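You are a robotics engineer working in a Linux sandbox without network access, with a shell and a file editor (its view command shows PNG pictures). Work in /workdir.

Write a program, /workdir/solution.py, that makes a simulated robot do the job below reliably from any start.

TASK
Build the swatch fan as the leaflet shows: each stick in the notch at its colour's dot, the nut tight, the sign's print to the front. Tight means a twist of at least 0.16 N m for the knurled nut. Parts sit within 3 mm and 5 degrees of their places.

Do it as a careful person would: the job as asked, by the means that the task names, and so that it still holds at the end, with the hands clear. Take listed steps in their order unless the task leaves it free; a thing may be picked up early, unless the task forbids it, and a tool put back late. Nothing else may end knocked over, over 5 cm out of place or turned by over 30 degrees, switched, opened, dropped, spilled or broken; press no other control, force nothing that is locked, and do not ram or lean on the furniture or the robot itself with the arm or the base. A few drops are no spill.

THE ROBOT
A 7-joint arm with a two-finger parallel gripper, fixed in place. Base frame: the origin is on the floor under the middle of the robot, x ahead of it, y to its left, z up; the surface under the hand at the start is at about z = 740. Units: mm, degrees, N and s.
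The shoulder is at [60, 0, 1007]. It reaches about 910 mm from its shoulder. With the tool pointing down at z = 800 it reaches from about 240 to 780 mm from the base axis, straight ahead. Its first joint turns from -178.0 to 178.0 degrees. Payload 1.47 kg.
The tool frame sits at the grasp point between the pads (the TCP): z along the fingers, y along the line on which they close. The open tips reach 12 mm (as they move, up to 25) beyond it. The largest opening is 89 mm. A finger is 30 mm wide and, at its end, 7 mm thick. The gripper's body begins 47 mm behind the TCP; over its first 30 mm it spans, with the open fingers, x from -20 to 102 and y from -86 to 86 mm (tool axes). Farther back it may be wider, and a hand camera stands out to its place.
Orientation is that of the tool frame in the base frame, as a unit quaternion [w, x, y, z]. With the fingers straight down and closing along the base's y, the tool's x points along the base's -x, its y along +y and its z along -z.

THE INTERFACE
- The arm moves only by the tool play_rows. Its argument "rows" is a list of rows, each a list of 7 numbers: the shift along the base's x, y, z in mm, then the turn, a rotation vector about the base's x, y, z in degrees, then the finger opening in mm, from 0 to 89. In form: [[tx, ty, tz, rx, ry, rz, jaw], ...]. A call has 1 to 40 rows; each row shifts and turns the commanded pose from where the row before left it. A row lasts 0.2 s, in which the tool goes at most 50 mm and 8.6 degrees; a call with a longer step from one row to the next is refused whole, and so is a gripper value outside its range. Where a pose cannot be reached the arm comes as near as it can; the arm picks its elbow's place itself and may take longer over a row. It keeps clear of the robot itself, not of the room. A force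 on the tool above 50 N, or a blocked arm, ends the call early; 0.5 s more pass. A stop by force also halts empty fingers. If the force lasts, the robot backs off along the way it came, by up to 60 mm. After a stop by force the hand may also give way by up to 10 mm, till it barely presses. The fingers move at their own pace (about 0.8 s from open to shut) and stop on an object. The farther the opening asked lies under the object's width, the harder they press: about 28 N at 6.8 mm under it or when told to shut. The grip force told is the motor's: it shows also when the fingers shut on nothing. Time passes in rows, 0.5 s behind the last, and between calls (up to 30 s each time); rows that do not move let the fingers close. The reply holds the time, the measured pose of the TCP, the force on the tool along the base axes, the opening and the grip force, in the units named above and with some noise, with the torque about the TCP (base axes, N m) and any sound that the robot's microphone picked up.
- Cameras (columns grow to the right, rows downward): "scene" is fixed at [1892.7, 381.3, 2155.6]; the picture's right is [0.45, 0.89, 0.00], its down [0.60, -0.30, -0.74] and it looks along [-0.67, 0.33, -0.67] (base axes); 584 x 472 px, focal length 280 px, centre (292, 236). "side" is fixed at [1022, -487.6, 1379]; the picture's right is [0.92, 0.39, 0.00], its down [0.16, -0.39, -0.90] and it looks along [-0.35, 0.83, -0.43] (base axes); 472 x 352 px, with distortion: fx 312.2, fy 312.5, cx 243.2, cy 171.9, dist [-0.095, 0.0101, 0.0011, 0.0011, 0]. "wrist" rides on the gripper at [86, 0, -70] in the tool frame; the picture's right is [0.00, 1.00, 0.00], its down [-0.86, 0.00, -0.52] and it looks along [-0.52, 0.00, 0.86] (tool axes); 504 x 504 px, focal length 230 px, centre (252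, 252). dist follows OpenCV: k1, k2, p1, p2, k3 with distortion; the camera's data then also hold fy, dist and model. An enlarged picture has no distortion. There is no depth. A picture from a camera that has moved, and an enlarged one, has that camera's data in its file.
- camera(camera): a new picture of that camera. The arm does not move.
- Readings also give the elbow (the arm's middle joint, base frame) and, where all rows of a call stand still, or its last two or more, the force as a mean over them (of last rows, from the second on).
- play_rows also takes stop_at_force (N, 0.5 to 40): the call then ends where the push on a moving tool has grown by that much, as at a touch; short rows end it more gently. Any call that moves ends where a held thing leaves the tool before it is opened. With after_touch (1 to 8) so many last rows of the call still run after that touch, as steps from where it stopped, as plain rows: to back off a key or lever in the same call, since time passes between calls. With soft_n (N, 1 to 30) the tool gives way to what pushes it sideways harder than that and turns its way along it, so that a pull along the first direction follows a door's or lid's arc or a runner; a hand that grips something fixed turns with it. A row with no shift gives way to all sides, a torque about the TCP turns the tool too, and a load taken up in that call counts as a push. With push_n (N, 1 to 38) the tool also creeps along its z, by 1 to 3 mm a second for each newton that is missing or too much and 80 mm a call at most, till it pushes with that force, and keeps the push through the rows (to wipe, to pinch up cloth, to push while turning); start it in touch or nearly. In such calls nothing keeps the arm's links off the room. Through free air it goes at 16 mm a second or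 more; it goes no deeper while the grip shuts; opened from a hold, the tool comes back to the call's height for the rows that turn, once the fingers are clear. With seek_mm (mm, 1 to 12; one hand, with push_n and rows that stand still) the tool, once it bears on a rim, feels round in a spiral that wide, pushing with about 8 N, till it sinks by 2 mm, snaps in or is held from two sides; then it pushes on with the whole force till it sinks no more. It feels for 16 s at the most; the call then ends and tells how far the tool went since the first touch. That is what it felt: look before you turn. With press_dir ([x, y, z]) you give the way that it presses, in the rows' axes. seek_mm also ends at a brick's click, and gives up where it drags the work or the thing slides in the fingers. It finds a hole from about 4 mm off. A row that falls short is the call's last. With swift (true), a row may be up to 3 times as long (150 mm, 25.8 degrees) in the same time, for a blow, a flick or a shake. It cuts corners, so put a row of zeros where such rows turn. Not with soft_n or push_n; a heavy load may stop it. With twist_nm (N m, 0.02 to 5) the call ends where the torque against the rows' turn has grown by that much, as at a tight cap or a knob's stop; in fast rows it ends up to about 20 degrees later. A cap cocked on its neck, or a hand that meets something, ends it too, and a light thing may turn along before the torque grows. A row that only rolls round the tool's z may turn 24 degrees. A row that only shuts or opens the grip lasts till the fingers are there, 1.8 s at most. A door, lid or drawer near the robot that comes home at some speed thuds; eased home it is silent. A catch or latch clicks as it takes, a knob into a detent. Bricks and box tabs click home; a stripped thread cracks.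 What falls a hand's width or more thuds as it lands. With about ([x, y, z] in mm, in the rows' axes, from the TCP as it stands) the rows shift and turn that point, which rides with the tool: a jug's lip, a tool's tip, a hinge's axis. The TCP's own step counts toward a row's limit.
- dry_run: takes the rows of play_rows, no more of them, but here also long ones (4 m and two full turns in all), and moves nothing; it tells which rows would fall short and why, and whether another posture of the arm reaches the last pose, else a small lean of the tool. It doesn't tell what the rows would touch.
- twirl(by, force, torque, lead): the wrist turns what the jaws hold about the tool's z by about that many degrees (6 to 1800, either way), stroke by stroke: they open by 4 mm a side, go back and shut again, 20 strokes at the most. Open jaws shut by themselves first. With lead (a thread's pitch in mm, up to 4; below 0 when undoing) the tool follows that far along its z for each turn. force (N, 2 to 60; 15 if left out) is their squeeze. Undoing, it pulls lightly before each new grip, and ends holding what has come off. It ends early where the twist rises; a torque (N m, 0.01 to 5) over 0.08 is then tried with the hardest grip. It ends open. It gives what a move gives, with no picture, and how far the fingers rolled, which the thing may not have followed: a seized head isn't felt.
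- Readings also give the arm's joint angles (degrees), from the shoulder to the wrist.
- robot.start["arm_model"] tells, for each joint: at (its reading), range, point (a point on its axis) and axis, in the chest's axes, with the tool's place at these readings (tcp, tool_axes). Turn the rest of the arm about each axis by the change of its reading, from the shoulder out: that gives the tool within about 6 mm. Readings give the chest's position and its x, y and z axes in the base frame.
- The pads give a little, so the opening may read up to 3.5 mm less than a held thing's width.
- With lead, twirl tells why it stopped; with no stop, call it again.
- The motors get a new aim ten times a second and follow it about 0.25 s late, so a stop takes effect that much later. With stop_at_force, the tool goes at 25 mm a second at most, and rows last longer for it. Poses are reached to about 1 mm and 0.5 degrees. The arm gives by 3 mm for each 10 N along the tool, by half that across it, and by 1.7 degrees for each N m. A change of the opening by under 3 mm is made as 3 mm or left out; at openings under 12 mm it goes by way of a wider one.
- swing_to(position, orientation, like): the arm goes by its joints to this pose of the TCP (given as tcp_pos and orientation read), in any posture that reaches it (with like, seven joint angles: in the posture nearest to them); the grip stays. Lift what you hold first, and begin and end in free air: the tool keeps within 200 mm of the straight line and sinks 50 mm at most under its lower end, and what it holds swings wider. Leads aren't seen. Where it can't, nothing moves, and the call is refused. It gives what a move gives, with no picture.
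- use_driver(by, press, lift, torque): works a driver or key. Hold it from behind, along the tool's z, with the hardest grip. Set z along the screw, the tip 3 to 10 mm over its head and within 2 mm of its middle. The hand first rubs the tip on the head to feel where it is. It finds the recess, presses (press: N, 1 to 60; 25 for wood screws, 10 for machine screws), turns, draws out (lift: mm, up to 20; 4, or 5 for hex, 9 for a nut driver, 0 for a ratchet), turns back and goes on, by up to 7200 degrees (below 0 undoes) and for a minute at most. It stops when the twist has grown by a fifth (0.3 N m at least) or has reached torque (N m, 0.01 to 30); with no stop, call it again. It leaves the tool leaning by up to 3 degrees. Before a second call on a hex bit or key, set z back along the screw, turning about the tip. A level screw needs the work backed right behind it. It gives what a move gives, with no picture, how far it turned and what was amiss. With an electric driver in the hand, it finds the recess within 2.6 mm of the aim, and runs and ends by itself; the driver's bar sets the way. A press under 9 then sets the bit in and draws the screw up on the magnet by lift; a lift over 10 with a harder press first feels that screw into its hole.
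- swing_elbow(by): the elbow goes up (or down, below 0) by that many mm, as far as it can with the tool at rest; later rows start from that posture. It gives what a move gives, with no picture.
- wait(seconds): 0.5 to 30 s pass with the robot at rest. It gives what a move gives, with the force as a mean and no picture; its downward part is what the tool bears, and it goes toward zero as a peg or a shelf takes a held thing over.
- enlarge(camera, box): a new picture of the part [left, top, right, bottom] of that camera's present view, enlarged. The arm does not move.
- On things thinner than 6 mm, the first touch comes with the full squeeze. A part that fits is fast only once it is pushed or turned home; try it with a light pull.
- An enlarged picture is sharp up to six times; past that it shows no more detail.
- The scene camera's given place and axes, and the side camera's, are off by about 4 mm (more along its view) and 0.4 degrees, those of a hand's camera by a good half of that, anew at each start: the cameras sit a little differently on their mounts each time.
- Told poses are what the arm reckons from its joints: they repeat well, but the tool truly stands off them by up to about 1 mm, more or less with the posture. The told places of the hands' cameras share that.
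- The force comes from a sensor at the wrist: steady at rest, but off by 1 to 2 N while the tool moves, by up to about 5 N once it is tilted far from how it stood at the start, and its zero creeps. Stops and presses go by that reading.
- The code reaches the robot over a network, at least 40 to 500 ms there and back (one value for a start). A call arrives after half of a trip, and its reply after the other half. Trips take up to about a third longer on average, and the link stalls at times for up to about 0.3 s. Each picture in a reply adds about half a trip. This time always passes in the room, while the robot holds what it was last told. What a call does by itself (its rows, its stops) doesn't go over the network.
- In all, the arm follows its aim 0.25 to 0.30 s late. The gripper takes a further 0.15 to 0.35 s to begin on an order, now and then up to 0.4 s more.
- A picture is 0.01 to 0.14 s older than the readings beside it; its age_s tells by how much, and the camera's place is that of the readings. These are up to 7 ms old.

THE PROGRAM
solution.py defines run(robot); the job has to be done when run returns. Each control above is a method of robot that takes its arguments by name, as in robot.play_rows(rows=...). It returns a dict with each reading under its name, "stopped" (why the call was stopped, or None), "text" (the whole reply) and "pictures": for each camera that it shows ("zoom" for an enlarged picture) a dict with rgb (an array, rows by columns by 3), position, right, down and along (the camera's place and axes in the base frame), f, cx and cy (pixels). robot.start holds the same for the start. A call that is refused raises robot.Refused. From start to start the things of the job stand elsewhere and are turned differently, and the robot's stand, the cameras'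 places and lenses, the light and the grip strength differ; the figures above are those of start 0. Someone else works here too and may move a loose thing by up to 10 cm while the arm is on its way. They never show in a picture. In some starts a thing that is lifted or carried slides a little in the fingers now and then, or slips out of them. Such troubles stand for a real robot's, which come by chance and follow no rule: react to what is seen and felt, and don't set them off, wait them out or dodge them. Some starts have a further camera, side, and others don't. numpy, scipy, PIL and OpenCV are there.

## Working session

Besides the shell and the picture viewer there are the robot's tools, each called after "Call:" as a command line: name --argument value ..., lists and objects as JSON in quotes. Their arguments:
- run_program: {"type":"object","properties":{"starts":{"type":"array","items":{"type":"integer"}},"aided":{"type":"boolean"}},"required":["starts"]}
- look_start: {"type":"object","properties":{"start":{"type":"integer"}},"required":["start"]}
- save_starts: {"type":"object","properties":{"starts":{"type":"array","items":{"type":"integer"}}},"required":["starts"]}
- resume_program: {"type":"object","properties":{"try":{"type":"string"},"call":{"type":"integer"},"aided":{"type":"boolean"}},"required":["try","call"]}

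Start 0 reads:
time: 0.0
tcp_pos: [460.9, 45.2, 994.1]
orientation: [0.0, 0.0, 1.0, 0.0]
force: [0.0, 0.0, 0.0]
torque: [0.0, 0.0, 0.0]
grip_width: 88.9
finger_force: 0.1
joint angles: [90.9, -46.9, -64.6, 123.7, -41.7, 83.2, -138.3]
elbow: [110.8, -197.8, 1223.9]
chest position: [-0.1, 0.1, 1007.1]
chest axes: [[1.0, 0.0004, 0.0], [-0.0004, 1.0, 0.0], [0.0, 0.0, 1.0]]
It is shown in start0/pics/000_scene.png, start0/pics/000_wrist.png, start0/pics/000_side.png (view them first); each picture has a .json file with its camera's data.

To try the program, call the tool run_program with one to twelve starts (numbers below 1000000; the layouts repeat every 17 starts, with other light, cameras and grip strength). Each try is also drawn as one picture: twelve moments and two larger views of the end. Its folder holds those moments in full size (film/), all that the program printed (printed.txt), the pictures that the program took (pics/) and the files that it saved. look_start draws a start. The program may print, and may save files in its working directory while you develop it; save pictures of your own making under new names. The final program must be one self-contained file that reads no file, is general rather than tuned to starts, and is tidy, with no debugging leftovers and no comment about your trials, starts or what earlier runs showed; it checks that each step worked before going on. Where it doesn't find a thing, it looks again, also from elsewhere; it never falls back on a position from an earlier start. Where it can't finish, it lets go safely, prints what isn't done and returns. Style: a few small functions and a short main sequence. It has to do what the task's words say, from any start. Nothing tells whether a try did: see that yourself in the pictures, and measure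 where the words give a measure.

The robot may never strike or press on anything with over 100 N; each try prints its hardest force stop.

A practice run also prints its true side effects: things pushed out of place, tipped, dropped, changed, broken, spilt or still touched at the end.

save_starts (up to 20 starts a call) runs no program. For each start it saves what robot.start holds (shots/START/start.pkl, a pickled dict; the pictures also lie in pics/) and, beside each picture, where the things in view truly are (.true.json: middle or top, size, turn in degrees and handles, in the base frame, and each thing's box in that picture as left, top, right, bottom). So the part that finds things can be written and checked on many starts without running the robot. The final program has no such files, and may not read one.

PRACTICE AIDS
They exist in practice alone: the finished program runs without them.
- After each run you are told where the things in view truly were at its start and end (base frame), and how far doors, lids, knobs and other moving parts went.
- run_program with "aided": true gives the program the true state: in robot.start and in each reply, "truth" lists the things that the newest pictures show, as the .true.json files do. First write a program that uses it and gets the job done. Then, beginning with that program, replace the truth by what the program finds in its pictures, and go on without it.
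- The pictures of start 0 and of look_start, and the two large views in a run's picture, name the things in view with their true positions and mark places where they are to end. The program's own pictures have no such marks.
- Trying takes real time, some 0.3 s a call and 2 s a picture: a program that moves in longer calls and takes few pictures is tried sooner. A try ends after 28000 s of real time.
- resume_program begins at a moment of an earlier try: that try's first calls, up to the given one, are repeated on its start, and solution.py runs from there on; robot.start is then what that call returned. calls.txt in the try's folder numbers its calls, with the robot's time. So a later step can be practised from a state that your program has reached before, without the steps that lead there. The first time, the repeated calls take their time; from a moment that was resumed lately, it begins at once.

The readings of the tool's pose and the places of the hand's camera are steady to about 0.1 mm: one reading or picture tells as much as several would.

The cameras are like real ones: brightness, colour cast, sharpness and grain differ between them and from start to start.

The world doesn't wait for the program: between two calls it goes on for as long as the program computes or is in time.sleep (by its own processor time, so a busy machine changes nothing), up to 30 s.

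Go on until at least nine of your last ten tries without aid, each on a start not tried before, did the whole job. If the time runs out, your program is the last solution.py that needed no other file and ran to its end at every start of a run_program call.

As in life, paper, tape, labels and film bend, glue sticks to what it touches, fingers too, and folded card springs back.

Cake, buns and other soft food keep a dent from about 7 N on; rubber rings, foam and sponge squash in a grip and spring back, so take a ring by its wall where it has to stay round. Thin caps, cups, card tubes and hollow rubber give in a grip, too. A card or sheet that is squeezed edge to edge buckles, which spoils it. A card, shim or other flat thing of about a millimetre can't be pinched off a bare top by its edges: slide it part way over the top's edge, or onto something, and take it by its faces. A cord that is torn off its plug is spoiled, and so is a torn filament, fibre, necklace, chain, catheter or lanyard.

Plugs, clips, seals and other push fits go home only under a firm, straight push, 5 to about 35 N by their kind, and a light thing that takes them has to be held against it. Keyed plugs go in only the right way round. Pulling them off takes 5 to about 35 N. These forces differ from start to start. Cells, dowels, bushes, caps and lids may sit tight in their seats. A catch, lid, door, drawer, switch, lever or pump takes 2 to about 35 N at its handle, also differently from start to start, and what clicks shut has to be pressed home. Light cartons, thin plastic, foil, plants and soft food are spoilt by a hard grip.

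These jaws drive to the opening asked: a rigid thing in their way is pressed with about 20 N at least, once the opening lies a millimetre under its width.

```bash
cd /workdir && ls -laR . | head -50 && cat start0/pics/*.json && nproc && free -g && python3 -c "import cv2, scipy, numpy; print(cv2.__version__, scipy.__version__, numpy.__version__)"
```

```text
.:
total 16
drwxr-xr-x  4 agent agent 4096 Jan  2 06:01 .
drwxr-xr-x 22 root  root  4096 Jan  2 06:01 ..
drwxr-xr-x  2 agent agent 4096 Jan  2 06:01 pics
drwxr-xr-x  3 agent agent 4096 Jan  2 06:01 start0

./pics:
total 8
drwxr-xr-x 2 agent agent 4096 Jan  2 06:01 .
drwxr-xr-x 4 agent agent 4096 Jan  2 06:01 ..

./start0:
total 12
drwxr-xr-x 3 agent agent 4096 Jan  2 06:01 .
drwxr-xr-x 4 agent agent 4096 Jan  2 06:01 ..
drwxr-xr-x 2 agent agent 4096 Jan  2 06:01 pics

./start0/pics:
total 1096
drwxr-xr-x 2 agent agent   4096 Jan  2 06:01 .
drwxr-xr-x 3 agent agent   4096 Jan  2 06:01 ..
-rw-r--r-- 1 agent agent    195 Jan  1  1970 000_scene.json
-rw-r--r-- 1 agent agent 490400 Jan  1  1970 000_scene.png
-rw-r--r-- 1 agent agent    271 Jan  1  1970 000_side.json
-rw-r--r-- 1 agent agent 280063 Jan  1  1970 000_side.png
-rw-r--r-- 1 agent agent    193 Jan  1  1970 000_wrist.json
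-rw-r--r-- 1 agent agent 324226 Jan  1  1970 000_wrist.png
{"position": [1892.7, 381.3, 2155.6], "right": [0.4465, 0.8948, 0.0], "down": [0.5979, -0.2983, -0.744], "along": [-0.6657, 0.3321, -0.6682], "f": 279.6, "cx": 292.0, "cy": 236.0, "age_s": 0.069}{"position": [1022.0, -487.6, 1379.0], "right": [0.9229, 0.385, 0.0], "down": [0.164, -0.3931, -0.9048], "along": [-0.3483, 0.835, -0.4259], "f": 312.2, "cx": 243.2, "cy": 171.9, "fy": 312.5, "dist": [-0.095, 0.0101, 0.0011, 0.0011, 0], "model": "radial", "age_s": 0.081}{"position": [375.9, 44.8, 1063.8], "right": [0.0018, 1.0, -0.0009], "down": [0.8552, -0.001, 0.5184], "along": [0.5184, -0.0016, -0.8552], "f": 229.9, "cx": 252.0, "cy": 252.0, "age_s": 0.016}2
               total        used        free      shared  buff/cache   available
Mem:               3           0           3           0           0           3
Swap:              0           0           0
4.12.0 1.16.1 2.3.5
```

View /workdir/start0/pics/000_scene.png

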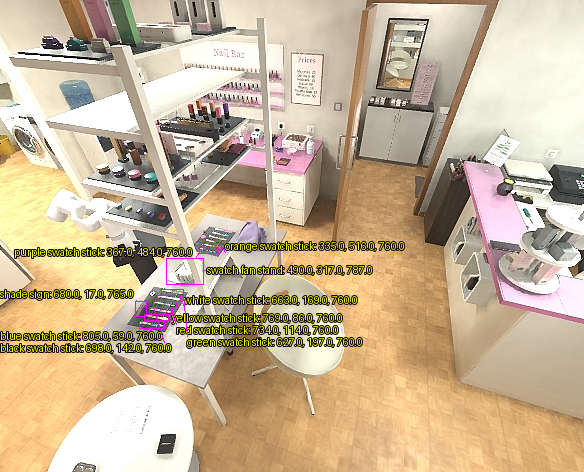

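View /workdir/start0/pics/000_wrist.png

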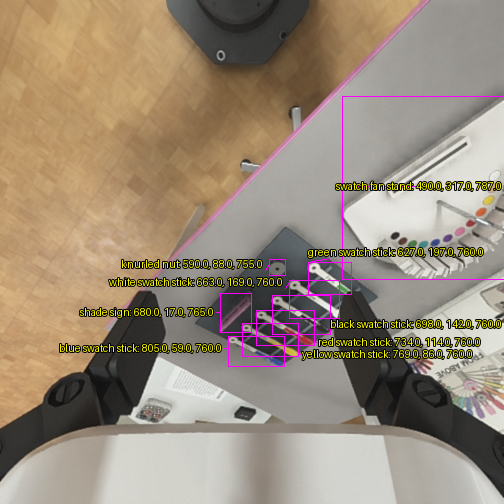

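View /workdir/start0/pics/000_side.png

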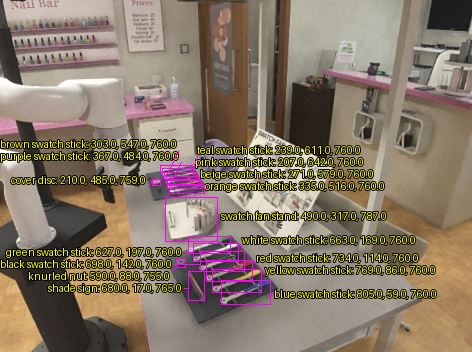

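Call:
save_starts --starts '[0,1,2,3,4,5,6,7,8,9,10,11,12,13,14,15,16]'

```text
shots/0: start.pkl, pics/000_scene.true.json, pics/000_wrist.true.json, pics/000_side.true.json
shots/1: start.pkl, pics/000_scene.true.json, pics/000_wrist.true.json, pics/000_side.true.json
shots/2: start.pkl, pics/000_scene.true.json, pics/000_wrist.true.json, pics/000_side.true.json
shots/3: start.pkl, pics/000_scene.true.json, pics/000_wrist.true.json, pics/000_side.true.json
shots/4: start.pkl, pics/000_scene.true.json, pics/000_wrist.true.json, pics/000_side.true.json
shots/5: start.pkl, pics/000_scene.true.json, pics/000_wrist.true.json, pics/000_side.true.json
shots/6: start.pkl, pics/000_scene.true.json, pics/000_wrist.true.json, pics/000_side.true.json
shots/7: start.pkl, pics/000_scene.true.json, pics/000_wrist.true.json, pics/000_side.true.json
shots/8: start.pkl, pics/000_scene.true.json, pics/000_wrist.true.json, pics/000_side.true.json
shots/9: start.pkl, pics/000_scene.true.json, pics/000_wrist.true.json, pics/000_side.true.json
shots/10: start.pkl, pics/000_scene.true.json, pics/000_wrist.true.json, pics/000_side.true.json
shots/11: start.pkl, pics/000_scene.true.json, pics/000_wrist.true.json, pics/000_side.true.json
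shots/12: start.pkl, pics/000_scene.true.json, pics/000_wrist.true.json, pics/000_side.true.json
shots/13: start.pkl, pics/000_scene.true.json, pics/000_wrist.true.json, pics/000_side.true.json
shots/14: start.pkl, pics/000_scene.true.json, pics/000_wrist.true.json, pics/000_side.true.json
shots/15: start.pkl, pics/000_scene.true.json, pics/000_wrist.true.json, pics/000_side.true.json
shots/16: start.pkl, pics/000_scene.true.json, pics/000_wrist.true.json, pics/000_side.true.json
```

```bash
cd /workdir && ls -R shots | head -40; cat shots/0/pics/*side*.true.json
```

```text
shots:
0
1
10
11
12
13
14
15
16
2
3
4
5
6
7
8
9

shots/0:
pics
start.pkl

shots/0/pics:
000_scene.json
000_scene.png
000_scene.true.json
000_side.json
000_side.png
000_side.true.json
000_wrist.json
000_wrist.png
000_wrist.true.json

shots/1:
pics
start.pkl

shots/1/pics:
000_scene.json
{"time_s": 0.0, "things": [{"name": "swatch fan stand", "centre": [490.0, 317.0, 787.0], "size": [224.0, 176.0, 94.0], "yaw": -49.0, "tilt": 0, "foot_top_z": [740.0, 834.0], "box": [165, 197, 217, 241]}, {"name": "white swatch stick", "centre": [663.0, 169.0, 760.0], "size": [18.0, 145.0, 7.0], "yaw": -38.0, "tilt": 0, "foot_top_z": [757.0, 764.0], "box": [193, 243, 238, 261]}, {"name": "beige swatch stick", "centre": [271.0, 579.0, 760.0], "size": [18.0, 145.0, 7.0], "yaw": -45.0, "tilt": 0, "foot_top_z": [757.0, 764.0], "box": [164, 172, 196, 179]}, {"name": "yellow swatch stick", "centre": [769.0, 86.0, 760.0], "size": [18.0, 145.0, 7.0], "yaw": -38.0, "tilt": 0, "foot_top_z": [757.0, 764.0], "box": [212, 269, 261, 292]}, {"name": "orange swatch stick", "centre": [335.0, 516.0, 760.0], "size": [18.0, 145.0, 7.0], "yaw": -45.0, "tilt": 0, "foot_top_z": [757.0, 764.0], "box": [167, 180, 201, 188]}, {"name": "red swatch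 stick", "centre": [734.0, 114.0, 760.0], "size": [18.0, 145.0, 7.0], "yaw": -38.0, "tilt": 0, "foot_top_z": [757.0, 764.0], "box": [206, 260, 252, 281]}, {"name": "pink swatch stick", "centre": [207.0, 642.0, 760.0], "size": [18.0, 145.0, 7.0], "yaw": -45.0, "tilt": 0, "foot_top_z": [757.0, 764.0], "box": [160, 165, 191, 172]}, {"name": "purple swatch stick", "centre": [367.0, 484.0, 760.0], "size": [18.0, 145.0, 7.0], "yaw": -45.0, "tilt": 0, "foot_top_z": [757.0, 764.0], "box": [169, 185, 204, 193]}, {"name": "blue swatch stick", "centre": [805.0, 59.0, 760.0], "size": [18.0, 145.0, 7.0], "yaw": -38.0, "tilt": 0, "foot_top_z": [757.0, 764.0], "box": [221, 280, 270, 304]}, {"name": "teal swatch stick", "centre": [239.0, 611.0, 760.0], "size": [18.0, 145.0, 7.0], "yaw": -45.0, "tilt": 0, "foot_top_z": [757.0, 764.0], "box": [162, 168, 193, 176]}, {"name": "green swatch stick", "centre": [627.0, 197.0, 760.0], "size": [18.0, 145.0, 7.0], "yaw": -38.0, "tilt": 0, "foot_top_z": [757.0, 764.0], "box": [188, 236, 230, 253]}, {"name": "brown swatch stick", "centre": [303.0, 547.0, 760.0], "size": [18.0, 145.0, 7.0], "yaw": -45.0, "tilt": 0, "foot_top_z": [757.0, 764.0], "box": [166, 176, 198, 184]}, {"name": "black swatch stick", "centre": [698.0, 142.0, 760.0], "size": [18.0, 145.0, 7.0], "yaw": -38.0, "tilt": 0, "foot_top_z": [757.0, 764.0], "box": [200, 251, 244, 271]}, {"name": "cover disc", "centre": [210.0, 485.0, 759.0], "size": [36.0, 36.0, 5.0], "yaw": -45.0, "tilt": 0, "foot_top_z": [757.0, 762.0], "box": [152, 179, 160, 185]}, {"name": "shade sign", "centre": [680.0, 17.0, 765.0], "size": [90.0, 4.0, 34.0], "yaw": -38.0, "tilt": 0, "foot_top_z": [748.0, 782.0], "box": [188, 271, 204, 300]}, {"name": "knurled nut", "centre": [590.0, 88.0, 755.0], "size": [26.0, 26.0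, 14.0], "yaw": -38.0, "tilt": 0, "foot_top_z": [748.0, 762.0], "box": [176, 258, 185, 267]}]}
```

```bash
cd /workdir && cat > summ.py <<'E'
import pickle, json, glob, numpy as np
for s in range(17):
    st=pickle.load(open(f'shots/{s}/start.pkl','rb'))
    if s==0:
        print(st.keys()); print(st['text']); print(st['arm_model'])
    th={}
    for f in glob.glob(f'shots/{s}/pics/*.true.json'):
        for t in json.load(open(f))['things']: th[t['name']]=t
    print('==',s,st['tcp_pos'],st['orientation'],list(st['pictures'].keys()), {k:(v['rgb'].shape,v['f']) for k,v in st['pictures'].items()})
    for n,t in sorted(th.items(), key=lambda x:(('stick' in x[0]),x[1]['yaw'],x[1]['centre'])):
        if 'stick' in n: print(n.split()[0],[int(v) for v in t['centre']],int(t['yaw']),end='; ')
        else: print('  ',n,t['centre'],t['size'],t['yaw'],t['foot_top_z'])
    print()
E
python3 summ.py
```

```text
dict_keys(['stopped', 'text', 'time', 'tcp_pos', 'orientation', 'force', 'torque', 'grip_width', 'finger_force', 'joint angles', 'elbow', 'chest position', 'chest axes', 'pictures', 'arm_model'])
time: 0.0
tcp_pos: [460.9, 45.2, 994.1]
orientation: [0.0, 0.0, 1.0, 0.0]
force: [0.0, 0.0, 0.0]
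torque: [0.0, 0.0, 0.0]
grip_width: 88.9
finger_force: 0.1
joint angles: [90.9, -46.9, -64.6, 123.7, -41.7, 83.2, -138.3]
elbow: [110.8, -197.8, 1223.9]
chest position: [-0.1, 0.1, 1007.1]
chest axes: [[1.0, 0.0004, 0.0], [-0.0004, 1.0, 0.0], [0.0, 0.0, 1.0]]
{'at': [90.91, -46.9, -64.6, 123.67, -41.67, 83.21, -138.27], 'range': [[-175.0, 175.0], [-116.0, 118.0], [-175.0, 175.0], [-3.0, 181.0], [-175.0, 175.0], [-95.0, 178.0], [-175.0, 175.0]], 'point': [[60.0, 0.0, 0.0], [60.0, 0.0, 0.0], [63.4, -213.9, 200.2], [110.6, -197.8, 216.6], [403.9, -5.4, 233.7], [403.9, -5.4, 233.7], [460.7, 45.1, 136.7]], 'axis': [[0.0, 0.0, 1.0], [-0.9999, -0.0159, 0.0], [0.0116, -0.7301, 0.6832], [-0.4387, 0.6103, 0.6596], [0.7414, 0.6606, -0.1181], [-0.6653, 0.7466, -0.0008], [0.0007, -0.0005, -1.0]], 'slides': [False, False, False, False, False, False, False], 'tcp': [460.8, 45.0, -13.1], 'tool_axes': [[-1.0, 0.0005, -0.0007], [0.0005, 1.0, -0.0005], [0.0007, -0.0005, -1.0]]}
== 0 [460.9, 45.2, 994.1] [0.0, 0.0, 1.0, 0.0] ['scene', 'wrist', 'side'] {'scene': ((472, 584, 3), 279.6), 'wrist': ((504, 504, 3), 229.9), 'side': ((352, 472, 3), 312.2)}
   swatch fan stand [490.0, 317.0, 787.0] [224.0, 176.0, 94.0] -49.0 [740.0, 834.0]
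   cover disc [210.0, 485.0, 759.0] [36.0, 36.0, 5.0] -45.0 [757.0, 762.0]
   knurled nut [590.0, 88.0, 755.0] [26.0, 26.0, 14.0] -38.0 [748.0, 762.0]
   shade sign [680.0, 17.0, 765.0] [90.0, 4.0, 34.0] -38.0 [748.0, 782.0]
pink [207, 642, 760] -45; teal [239, 611, 760] -45; beige [271, 579, 760] -45; brown [303, 547, 760] -45; orange [335, 516, 760] -45; purple [367, 484, 760] -45; green [627, 197, 760] -38; white [663, 169, 760] -38; black [698, 142, 760] -38; red [734, 114, 760] -38; yellow [769, 86, 760] -38; blue [805, 59, 760] -38; 
== 1 [170.1, 327.4, 1069.5] [0.0, -0.001, 1.0, 0.0] ['scene', 'wrist', 'side'] {'scene': ((472, 584, 3), 278.7), 'wrist': ((504, 504, 3), 229.9), 'side': ((352, 472, 3), 439.2)}
   spacer collar [422.0, 580.0, 746.0] [22.0, 22.0, 12.0] -108.0 [740.0, 752.0]
   swatch fan stand [482.0, 333.0, 787.0] [224.0, 176.0, 94.0] -49.0 [740.0, 834.0]
   cover disc [207.0, 458.0, 759.0] [36.0, 36.0, 5.0] -48.0 [757.0, 762.0]
   steel washer [260.0, 399.0, 761.0] [18.0, 18.0, 2.0] -48.0 [760.0, 762.0]
pink [212, 615, 760] -48; teal [243, 582, 760] -48; beige [273, 549, 760] -48; brown [303, 515, 760] -48; orange [333, 482, 760] -48; purple [363, 448, 760] -48; green [611, 164, 760] -25; white [652, 144, 760] -25; black [693, 125, 760] -25; red [733, 106, 760] -25; yellow [774, 87, 760] -25; blue [815, 68, 760] -25; 
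== 2 [461.1, -41.4, 1004.2] [0.0, -0.001, 1.0, 0.0] ['scene', 'wrist', 'side'] {'scene': ((472, 584, 3), 353.3), 'wrist': ((504, 504, 3), 229.9), 'side': ((352, 472, 3), 310.0)}
   cover disc [222.0, 514.0, 759.0] [36.0, 36.0, 5.0] -48.0 [757.0, 762.0]
   knurled nut [583.0, 121.0, 755.0] [26.0, 26.0, 14.0] -32.0 [748.0, 762.0]
   shade sign [680.0, 60.0, 765.0] [90.0, 4.0, 34.0] -32.0 [748.0, 782.0]
   swatch fan stand [498.0, 363.0, 787.0] [224.0, 176.0, 94.0] 58.0 [740.0, 834.0]
pink [229, 671, 760] -48; teal [259, 638, 760] -48; beige [289, 604, 760] -48; brown [319, 571, 760] -48; orange [349, 537, 760] -48; purple [379, 504, 760] -48; green [609, 234, 760] -32; white [647, 210, 760] -32; black [685, 186, 760] -32; red [723, 162, 760] -32; yellow [761, 138, 760] -32; blue [800, 114, 760] -32; 
== 3 [363.5, 162.0, 1001.2] [0.0, -0.001, 1.0, 0.0] ['scene', 'wrist', 'side'] {'scene': ((472, 584, 3), 467.1), 'wrist': ((504, 504, 3), 229.9), 'side': ((352, 472, 3), 439.2)}
   swatch fan stand [429.0, 327.0, 787.0] [224.0, 176.0, 94.0] -50.0 [740.0, 834.0]
   shade sign [609.0, 37.0, 765.0] [90.0, 4.0, 34.0] -49.0 [748.0, 782.0]
   cover disc [168.0, 460.0, 759.0] [36.0, 36.0, 5.0] -44.0 [757.0, 762.0]
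   steel washer [225.0, 404.0, 761.0] [18.0, 18.0, 2.0] -44.0 [760.0, 762.0]
green [590, 224, 760] -49; white [620, 190, 760] -49; black [650, 156, 760] -49; red [679, 123, 760] -49; yellow [709, 89, 760] -49; blue [739, 55, 760] -49; pink [163, 617, 760] -44; teal [195, 585, 760] -44; beige [228, 554, 760] -44; brown [260, 523, 760] -44; orange [292, 491, 760] -44; purple [325, 460, 760] -44; 
== 4 [463.0, -0.4, 1003.3] [0.0, 0.0, 1.0, 0.0] ['scene', 'wrist', 'side'] {'scene': ((472, 584, 3), 648.4), 'wrist': ((504, 504, 3), 229.9), 'side': ((352, 472, 3), 261.1)}
   cover disc [403.0, 349.0, 759.0] [36.0, 36.0, 5.0] -89.0 [757.0, 762.0]
   steel washer [404.0, 269.0, 761.0] [18.0, 18.0, 2.0] -89.0 [760.0, 762.0]
   swatch fan stand [449.0, 24.0, 787.0] [224.0, 176.0, 94.0] -87.0 [740.0, 834.0]
   spacer collar [351.0, 310.0, 746.0] [22.0, 22.0, 12.0] 150.0 [740.0, 752.0]
blue [528, -388, 760] -95; yellow [532, -343, 760] -95; red [536, -298, 760] -95; black [540, -254, 760] -95; white [544, -209, 760] -95; green [548, -164, 760] -95; pink [510, 463, 760] -89; teal [511, 418, 760] -89; beige [512, 373, 760] -89; brown [513, 328, 760] -89; purple [514, 238, 760] -89; orange [514, 283, 760] -89; 
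== 5 [431.2, 279.2, 1065.2] [-0.001, 0.0, 1.0, 0.0] ['scene', 'wrist', 'side'] {'scene': ((472, 584, 3), 276.6), 'wrist': ((504, 504, 3), 229.9), 'side': ((352, 472, 3), 439.2)}
   cover disc [311.0, 473.0, 759.0] [36.0, 36.0, 5.0] -44.0 [757.0, 762.0]
   steel washer [369.0, 418.0, 761.0] [18.0, 18.0, 2.0] -44.0 [760.0, 762.0]
   shade sign [736.0, 5.0, 765.0] [90.0, 4.0, 34.0] -42.0 [748.0, 782.0]
   swatch fan stand [528.0, 294.0, 787.0] [224.0, 176.0, 94.0] 26.0 [740.0, 834.0]
pink [306, 630, 760] -44; teal [339, 599, 760] -44; beige [371, 567, 760] -44; brown [404, 536, 760] -44; orange [436, 505, 760] -44; purple [468, 474, 760] -44; green [696, 189, 760] -42; white [730, 159, 760] -42; black [763, 129, 760] -42; red [797, 98, 760] -42; yellow [830, 68, 760] -42; blue [864, 38, 760] -42; 
== 6 [397.3, 334.9, 1078.9] [0.0, -0.001, 1.0, 0.0] ['scene', 'wrist', 'side'] {'scene': ((472, 584, 3), 445.3), 'wrist': ((504, 504, 3), 229.9), 'side': ((352, 472, 3), 427.2)}
   cover disc [194.0, 467.0, 759.0] [36.0, 36.0, 5.0] -41.0 [757.0, 762.0]
   steel washer [255.0, 415.0, 761.0] [18.0, 18.0, 2.0] -41.0 [760.0, 762.0]
   spacer collar [102.0, 465.0, 746.0] [22.0, 22.0, 12.0] 27.0 [740.0, 752.0]
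   swatch fan stand [417.0, 311.0, 787.0] [224.0, 176.0, 94.0] 135.0 [740.0, 834.0]
pink [180, 624, 760] -41; teal [214, 594, 760] -41; beige [248, 565, 760] -41; brown [283, 535, 760] -41; orange [317, 506, 760] -41; purple [351, 477, 760] -41; green [569, 207, 760] -40; white [603, 178, 760] -40; black [637, 149, 760] -40; red [672, 120, 760] -40; yellow [706, 91, 760] -40; blue [740, 61, 760] -40; 
== 7 [459.4, -60.0, 989.9] [0.001, -0.001, 1.0, 0.004] ['scene', 'wrist', 'side'] {'scene': ((472, 584, 3), 278.5), 'wrist': ((504, 504, 3), 229.9), 'side': ((352, 472, 3), 406.1)}
   cover disc [384.0, 257.0, 759.0] [36.0, 36.0, 5.0] -86.0 [757.0, 762.0]
   steel washer [389.0, 177.0, 761.0] [18.0, 18.0, 2.0] -86.0 [760.0, 762.0]
   swatch fan stand [475.0, -28.0, 787.0] [224.0, 176.0, 94.0] -13.0 [740.0, 834.0]
   spacer collar [348.0, 207.0, 751.0] [22.0, 22.0, 12.0] 23.0 [738.0, 764.0]
blue [481, -441, 760] -94; yellow [484, -396, 760] -94; red [486, -352, 760] -94; black [489, -307, 760] -94; white [492, -262, 760] -94; green [495, -217, 760] -94; pink [487, 376, 760] -86; teal [489, 331, 760] -86; beige [492, 286, 760] -86; brown [495, 241, 760] -86; orange [498, 196, 760] -86; purple [500, 151, 760] -86; 
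== 8 [190.4, 488.6, 1057.1] [0.0, 0.0, 1.0, -0.001] ['scene', 'wrist', 'side'] {'scene': ((472, 584, 3), 441.3), 'wrist': ((504, 504, 3), 229.9), 'side': ((352, 472, 3), 439.2)}
   swatch fan stand [418.0, 338.0, 787.0] [224.0, 176.0, 94.0] -51.0 [740.0, 834.0]
   cover disc [198.0, 509.0, 759.0] [36.0, 36.0, 5.0] -45.0 [757.0, 762.0]
   steel washer [254.0, 453.0, 761.0] [18.0, 18.0, 2.0] -45.0 [760.0, 762.0]
   spacer collar [130.0, 515.0, 746.0] [22.0, 22.0, 12.0] -25.0 [740.0, 752.0]
green [627, 259, 760] -59; white [650, 220, 760] -59; black [674, 182, 760] -59; red [697, 143, 760] -59; yellow [720, 104, 760] -59; blue [744, 66, 760] -59; pink [196, 666, 760] -45; teal [227, 634, 760] -45; beige [259, 603, 760] -45; brown [291, 571, 760] -45; orange [323, 539, 760] -45; purple [355, 507, 760] -45; 
== 9 [406.1, -8.8, 1070.8] [0.0, 0.0, 1.0, 0.0] ['scene', 'wrist', 'side'] {'scene': ((472, 584, 3), 429.4), 'wrist': ((504, 504, 3), 229.9), 'side': ((352, 472, 3), 346.2)}
   swatch fan stand [448.0, -110.0, 787.0] [224.0, 176.0, 94.0] -94.0 [740.0, 834.0]
   steel washer [417.0, 120.0, 761.0] [18.0, 18.0, 2.0] -93.0 [760.0, 762.0]
   cover disc [420.0, 199.0, 759.0] [36.0, 36.0, 5.0] -93.0 [757.0, 762.0]
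   spacer collar [402.0, 294.0, 754.0] [22.0, 22.0, 12.0] -73.0 [748.0, 760.0]
blue [492, -522, 760] -93; yellow [495, -477, 760] -93; red [498, -432, 760] -93; black [501, -387, 760] -93; white [503, -342, 760] -93; green [506, -297, 760] -93; purple [525, 82, 760] -93; orange [527, 127, 760] -93; brown [529, 172, 760] -93; beige [531, 217, 760] -93; teal [533, 262, 760] -93; pink [535, 307, 760] -93; 
== 10 [256.8, 349.6, 986.3] [0.001, 0.0, 1.0, 0.0] ['scene', 'wrist', 'side'] {'scene': ((472, 584, 3), 221.6), 'wrist': ((504, 504, 3), 229.9), 'side': ((352, 472, 3), 279.9)}
   cover disc [141.0, 537.0, 759.0] [36.0, 36.0, 5.0] -45.0 [757.0, 762.0]
   steel washer [198.0, 480.0, 761.0] [18.0, 18.0, 2.0] -45.0 [760.0, 762.0]
   swatch fan stand [354.0, 324.0, 787.0] [224.0, 176.0, 94.0] 70.0 [740.0, 834.0]
   spacer collar [-10.0, 579.0, 746.0] [22.0, 22.0, 12.0] 110.0 [740.0, 752.0]
pink [138, 694, 760] -45; teal [170, 662, 760] -45; beige [202, 630, 760] -45; brown [234, 599, 760] -45; orange [266, 567, 760] -45; purple [298, 535, 760] -45; green [531, 241, 760] -40; white [565, 212, 760] -40; black [600, 183, 760] -40; red [634, 154, 760] -40; yellow [669, 126, 760] -40; blue [703, 97, 760] -40; 
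== 11 [226.1, 459.7, 989.5] [0.0, 0.0, 1.0, 0.0] ['scene', 'wrist', 'side'] {'scene': ((472, 584, 3), 276.0), 'wrist': ((504, 504, 3), 229.9), 'side': ((352, 472, 3), 319.7)}
   swatch fan stand [386.0, 329.0, 787.0] [224.0, 176.0, 94.0] -139.0 [740.0, 834.0]
   cover disc [133.0, 515.0, 759.0] [36.0, 36.0, 5.0] -49.0 [757.0, 762.0]
   steel washer [186.0, 455.0, 761.0] [18.0, 18.0, 2.0] -49.0 [760.0, 762.0]
   spacer collar [138.0, 437.0, 746.0] [22.0, 22.0, 12.0] 96.0 [740.0, 752.0]
pink [141, 672, 760] -49; teal [171, 638, 760] -49; beige [200, 605, 760] -49; brown [230, 571, 760] -49; orange [260, 537, 760] -49; purple [290, 503, 760] -49; green [535, 241, 760] -32; white [573, 217, 760] -32; black [611, 193, 760] -32; red [649, 168, 760] -32; yellow [687, 144, 760] -32; blue [725, 120, 760] -32; 
== 12 [121.2, 479.0, 990.6] [0.0, 0.0, 1.0, 0.0] ['scene', 'wrist', 'side'] {'scene': ((472, 584, 3), 276.6), 'wrist': ((504, 504, 3), 229.9), 'side': ((352, 472, 3), 433.6)}
   swatch fan stand [370.0, 401.0, 787.0] [224.0, 176.0, 94.0] -51.0 [740.0, 834.0]
   cover disc [128.0, 618.0, 759.0] [36.0, 36.0, 5.0] -46.0 [757.0, 762.0]
   steel washer [183.0, 560.0, 761.0] [18.0, 18.0, 2.0] -46.0 [760.0, 762.0]
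   spacer collar [52.0, 599.0, 746.0] [22.0, 22.0, 12.0] 74.0 [740.0, 752.0]
pink [129, 775, 760] -46; teal [161, 742, 760] -46; beige [192, 710, 760] -46; brown [223, 677, 760] -46; orange [254, 644, 760] -46; purple [285, 612, 760] -46; green [506, 287, 760] -42; white [540, 257, 760] -42; black [573, 227, 760] -42; red [607, 197, 760] -42; yellow [641, 167, 760] -42; blue [674, 137, 760] -42; 
== 13 [478.5, -93.7, 1085.2] [0.001, 0.001, 1.0, -0.001] ['scene', 'wrist', 'side'] {'scene': ((472, 584, 3), 327.0), 'wrist': ((504, 504, 3), 229.9), 'side': ((352, 472, 3), 281.8)}
   swatch fan stand [507.0, -88.0, 787.0] [224.0, 176.0, 94.0] -170.0 [740.0, 834.0]
   spacer collar [359.0, 236.0, 754.0] [22.0, 22.0, 12.0] -143.0 [748.0, 760.0]
   cover disc [375.0, 171.0, 759.0] [36.0, 36.0, 5.0] -90.0 [757.0, 762.0]
   steel washer [376.0, 91.0, 761.0] [18.0, 18.0, 2.0] -90.0 [760.0, 762.0]
teal [484, 239, 760] -90; pink [484, 284, 760] -90; purple [485, 59, 760] -90; orange [485, 104, 760] -90; brown [485, 149, 760] -90; beige [485, 194, 760] -90; green [489, -312, 760] -86; white [492, -357, 760] -86; black [495, -402, 760] -86; red [497, -447, 760] -86; yellow [500, -492, 760] -86; blue [503, -537, 760] -86; 
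== 14 [459.9, -53.4, 1041.6] [-0.001, -0.003, 1.0, 0.001] ['scene', 'wrist', 'side'] {'scene': ((472, 584, 3), 648.4), 'wrist': ((504, 504, 3), 229.9), 'side': ((352, 472, 3), 283.2)}
   spacer collar [51.0, 643.0, 746.0] [22.0, 22.0, 12.0] -137.0 [740.0, 752.0]
   swatch fan stand [409.0, 385.0, 787.0] [224.0, 176.0, 94.0] -50.0 [740.0, 834.0]
   cover disc [175.0, 542.0, 759.0] [36.0, 36.0, 5.0] -46.0 [757.0, 762.0]
   shade sign [606.0, 100.0, 765.0] [90.0, 4.0, 34.0] -42.0 [748.0, 782.0]
pink [175, 699, 760] -46; teal [207, 667, 760] -46; beige [238, 635, 760] -46; brown [269, 602, 760] -46; orange [301, 570, 760] -46; purple [332, 538, 760] -46; green [566, 283, 760] -42; white [599, 253, 760] -42; black [633, 223, 760] -42; red [666, 193, 760] -42; yellow [700, 163, 760] -42; blue [733, 132, 760] -42; 
== 15 [456.7, -77.1, 998.1] [0.0, -0.001, 1.0, 0.0] ['scene', 'wrist', 'side'] {'scene': ((472, 584, 3), 248.9), 'wrist': ((504, 504, 3), 229.9), 'side': ((352, 472, 3), 302.2)}
   swatch fan stand [499.0, 258.0, 787.0] [224.0, 176.0, 94.0] -150.0 [740.0, 834.0]
   knurled nut [591.0, 3.0, 755.0] [26.0, 26.0, 14.0] -38.0 [748.0, 762.0]
   shade sign [682.0, -67.0, 765.0] [90.0, 4.0, 34.0] -38.0 [748.0, 782.0]
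   spacer collar [264.0, 303.0, 746.0] [22.0, 22.0, 12.0] 112.0 [740.0, 752.0]
pink [232, 568, 760] -41; teal [266, 538, 760] -41; beige [300, 509, 760] -41; brown [334, 479, 760] -41; orange [368, 450, 760] -41; purple [402, 420, 760] -41; green [628, 113, 760] -38; white [664, 86, 760] -38; black [700, 58, 760] -38; red [735, 31, 760] -38; yellow [771, 3, 760] -38; blue [807, -24, 760] -38; 
== 16 [460.1, -51.9, 1007.5] [0.0, -0.001, 1.0, 0.0] ['scene', 'wrist', 'side'] {'scene': ((472, 584, 3), 222.8), 'wrist': ((504, 504, 3), 229.9), 'side': ((352, 472, 3), 280.2)}
   spacer collar [143.0, 516.0, 754.0] [22.0, 22.0, 12.0] -62.0 [748.0, 760.0]
   cover disc [246.0, 451.0, 759.0] [36.0, 36.0, 5.0] -39.0 [757.0, 762.0]
   steel washer [309.0, 401.0, 761.0] [18.0, 18.0, 2.0] -39.0 [760.0, 762.0]
   swatch fan stand [536.0, 302.0, 787.0] [224.0, 176.0, 94.0] 144.0 [740.0, 834.0]
green [689, 175, 760] -43; white [722, 145, 760] -43; black [755, 114, 760] -43; red [788, 83, 760] -43; yellow [821, 53, 760] -43; blue [853, 22, 760] -43; pink [227, 607, 760] -39; teal [262, 579, 760] -39; beige [297, 551, 760] -39; brown [332, 523, 760] -39; orange [368, 495, 760] -39; purple [403, 467, 760] -39; 
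```

```bash
cd /workdir && cat > mont.py <<'E'
import sys, cv2, numpy as np
def mont(files, out, cols=3, size=None, label=True):
    ims=[]
    for f in files:
        im=cv2.imread(f) if isinstance(f,str) else f.copy()
        if size: 
            k=size/max(im.shape[:2]); im=cv2.resize(im,None,fx=k,fy=k,interpolation=cv2.INTER_AREA if k<1 else cv2.INTER_CUBIC)
        if label and isinstance(f,str): cv2.putText(im,f[-28:],(3,14),0,0.45,(0,0,255),1)
        ims.append(im)
    h=max(i.shape[0] for i in ims); w=max(i.shape[1] for i in ims)
    rows=(len(ims)+cols-1)//cols
    M=np.zeros((rows*h,cols*w,3),np.uint8)
    for k,i in enumerate(ims): M[k//cols*h:k//cols*h+i.shape[0],k%cols*w:k%cols*w+i.shape[1]]=i
    cv2.imwrite(out,M)
if __name__=='__main__':
    mont(sys.argv[4:],sys.argv[1],int(sys.argv[2]),int(sys.argv[3]) or None)
E
mkdir -p v; python3 mont.py v/a.png 3 0 $(for i in 0 1 2 3 4 5 6 7 8; do echo shots/$i/pics/000_wrist.png; done); python3 mont.py v/b.png 4 0 $(for i in 0 1 2 3 4 5 6 7 8 9 10 11 12 13 14 15 16; do echo shots/$i/pics/000_side.png; done)
```

```text
(no output)
```

View /workdir/v/a.png

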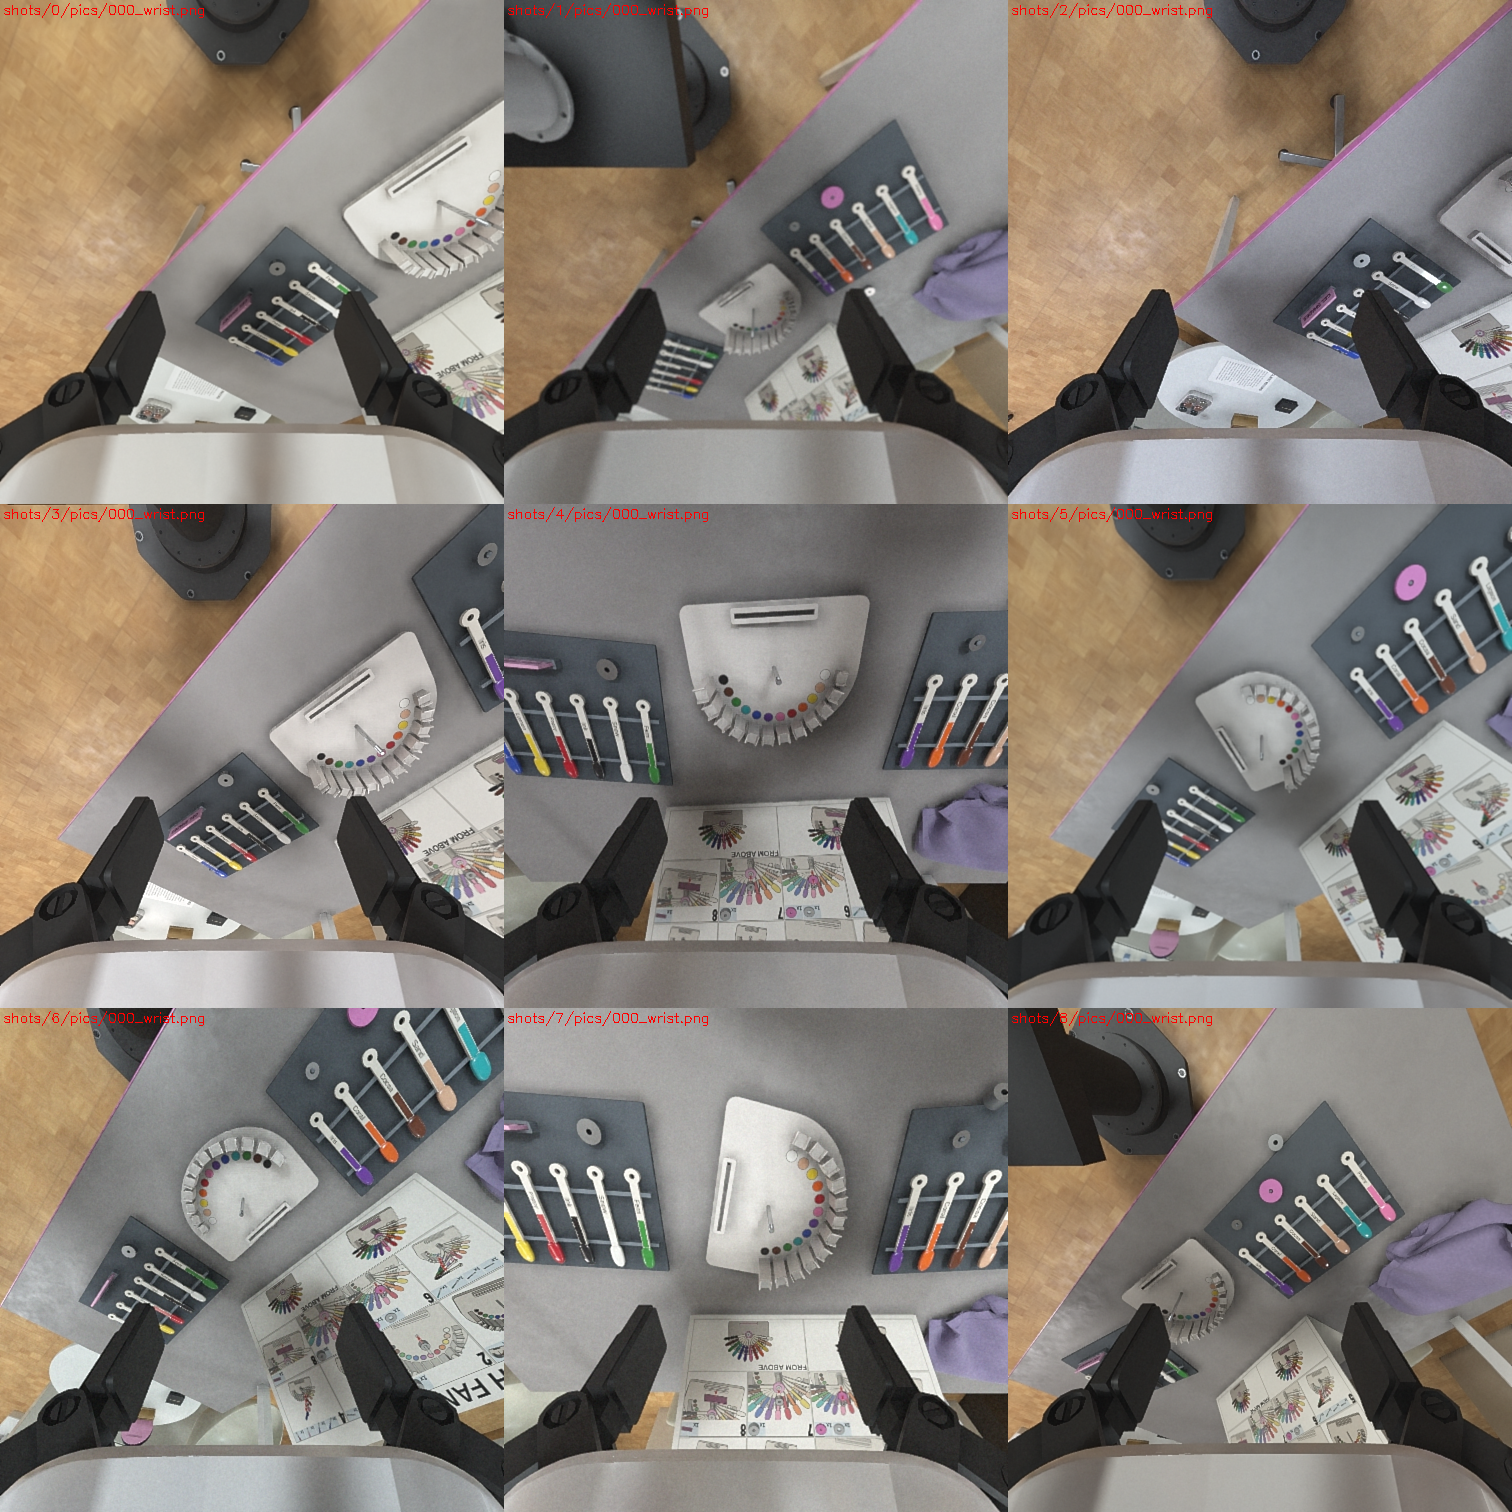

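View /workdir/v/b.png

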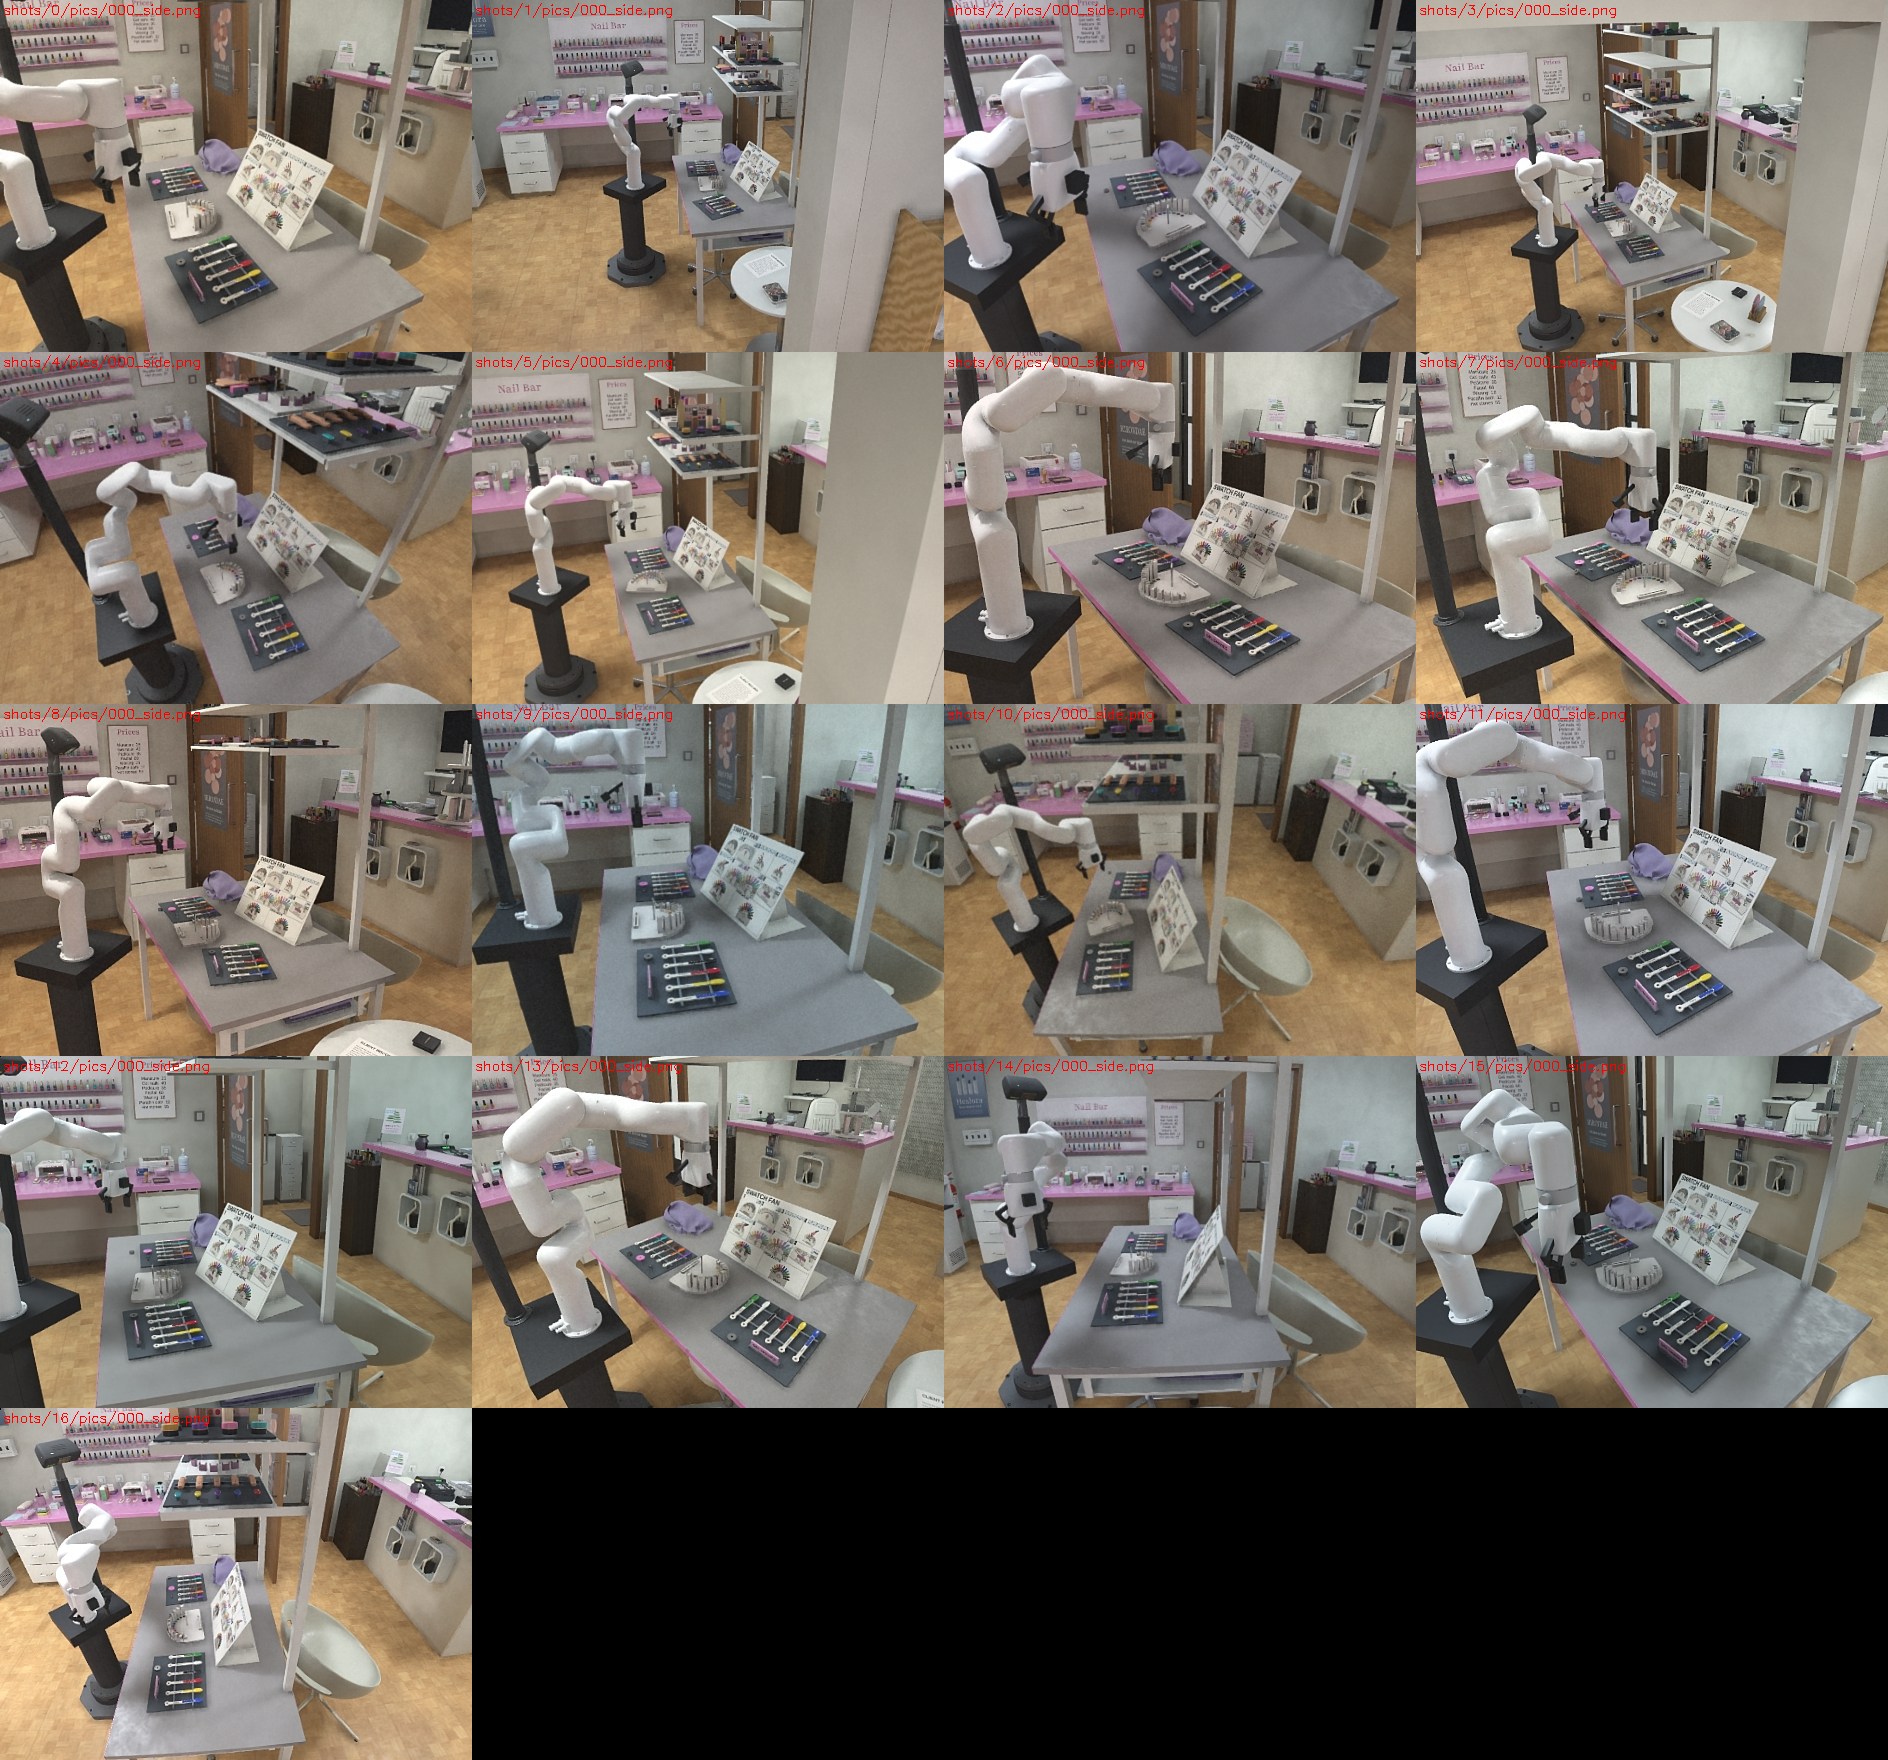

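```bash
cd /workdir && cat > solution.py <<'E'
import numpy as np, cv2, pickle, json
from scipy.spatial.transform import Rotation as Rot

def quat(q): return Rot.from_quat([q[1],q[2],q[3],q[0]])
DOWN=Rot.from_matrix(np.diag([-1.,1,-1]))
def run(robot):
    p=np.array(robot.start['tcp_pos']); R=quat(robot.start['orientation'])
    st={'p':p,'R':R}
    def go(p,R,jaw=89):
        d=np.array(p,float)-st['p']; rv=np.degrees((R*st['R'].inv()).as_rotvec())
        n=int(max(1,np.ceil(max(np.linalg.norm(d)/30,np.linalg.norm(rv)/8))))
        r=robot.play_rows(rows=[list(d/n)+list(rv/n)+[jaw]]*n+[[0]*6+[jaw]]*2)
        st['p']=np.array(p,float); st['R']=R
        print(r['text'], list(r['pictures'].keys()))
        return r
    def save(n,r):
        for k,v in r['pictures'].items():
            cv2.imwrite(f'{n}_{k}.png',v['rgb'][:,:,::-1])
    print(json.dumps(robot.start.get('truth')))
    r=go([440,24,1000],Rot.from_euler('y',-35,degrees=True)*DOWN)
    print({k:(v if k!='pictures' else {a:{c:d for c,d in b.items() if c!='rgb'} for a,b in v.items()}) for k,v in r.items()})
    r=robot.camera(camera='wrist'); save('leaf',r)
    print(r['text'])
    for i in range(3):
        for j in range(3):
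            r=robot.enlarge(camera='wrist',box=[70+j*120,70+i*100,70+j*120+130,70+i*100+130]); save(f'leaf{i}{j}',r)
    print(r['text'],{a:{c:(d if c!='rgb' else d.shape) for c,d in b.items()} for a,b in r['pictures'].items()})
    r=go([440,24,900],DOWN)
    r=robot.camera(camera='wrist'); save('stand',r)
    r=robot.enlarge(camera='wrist',box=[150,50,350,250]); save('standz',r)
E
```

```text
(no output)
```

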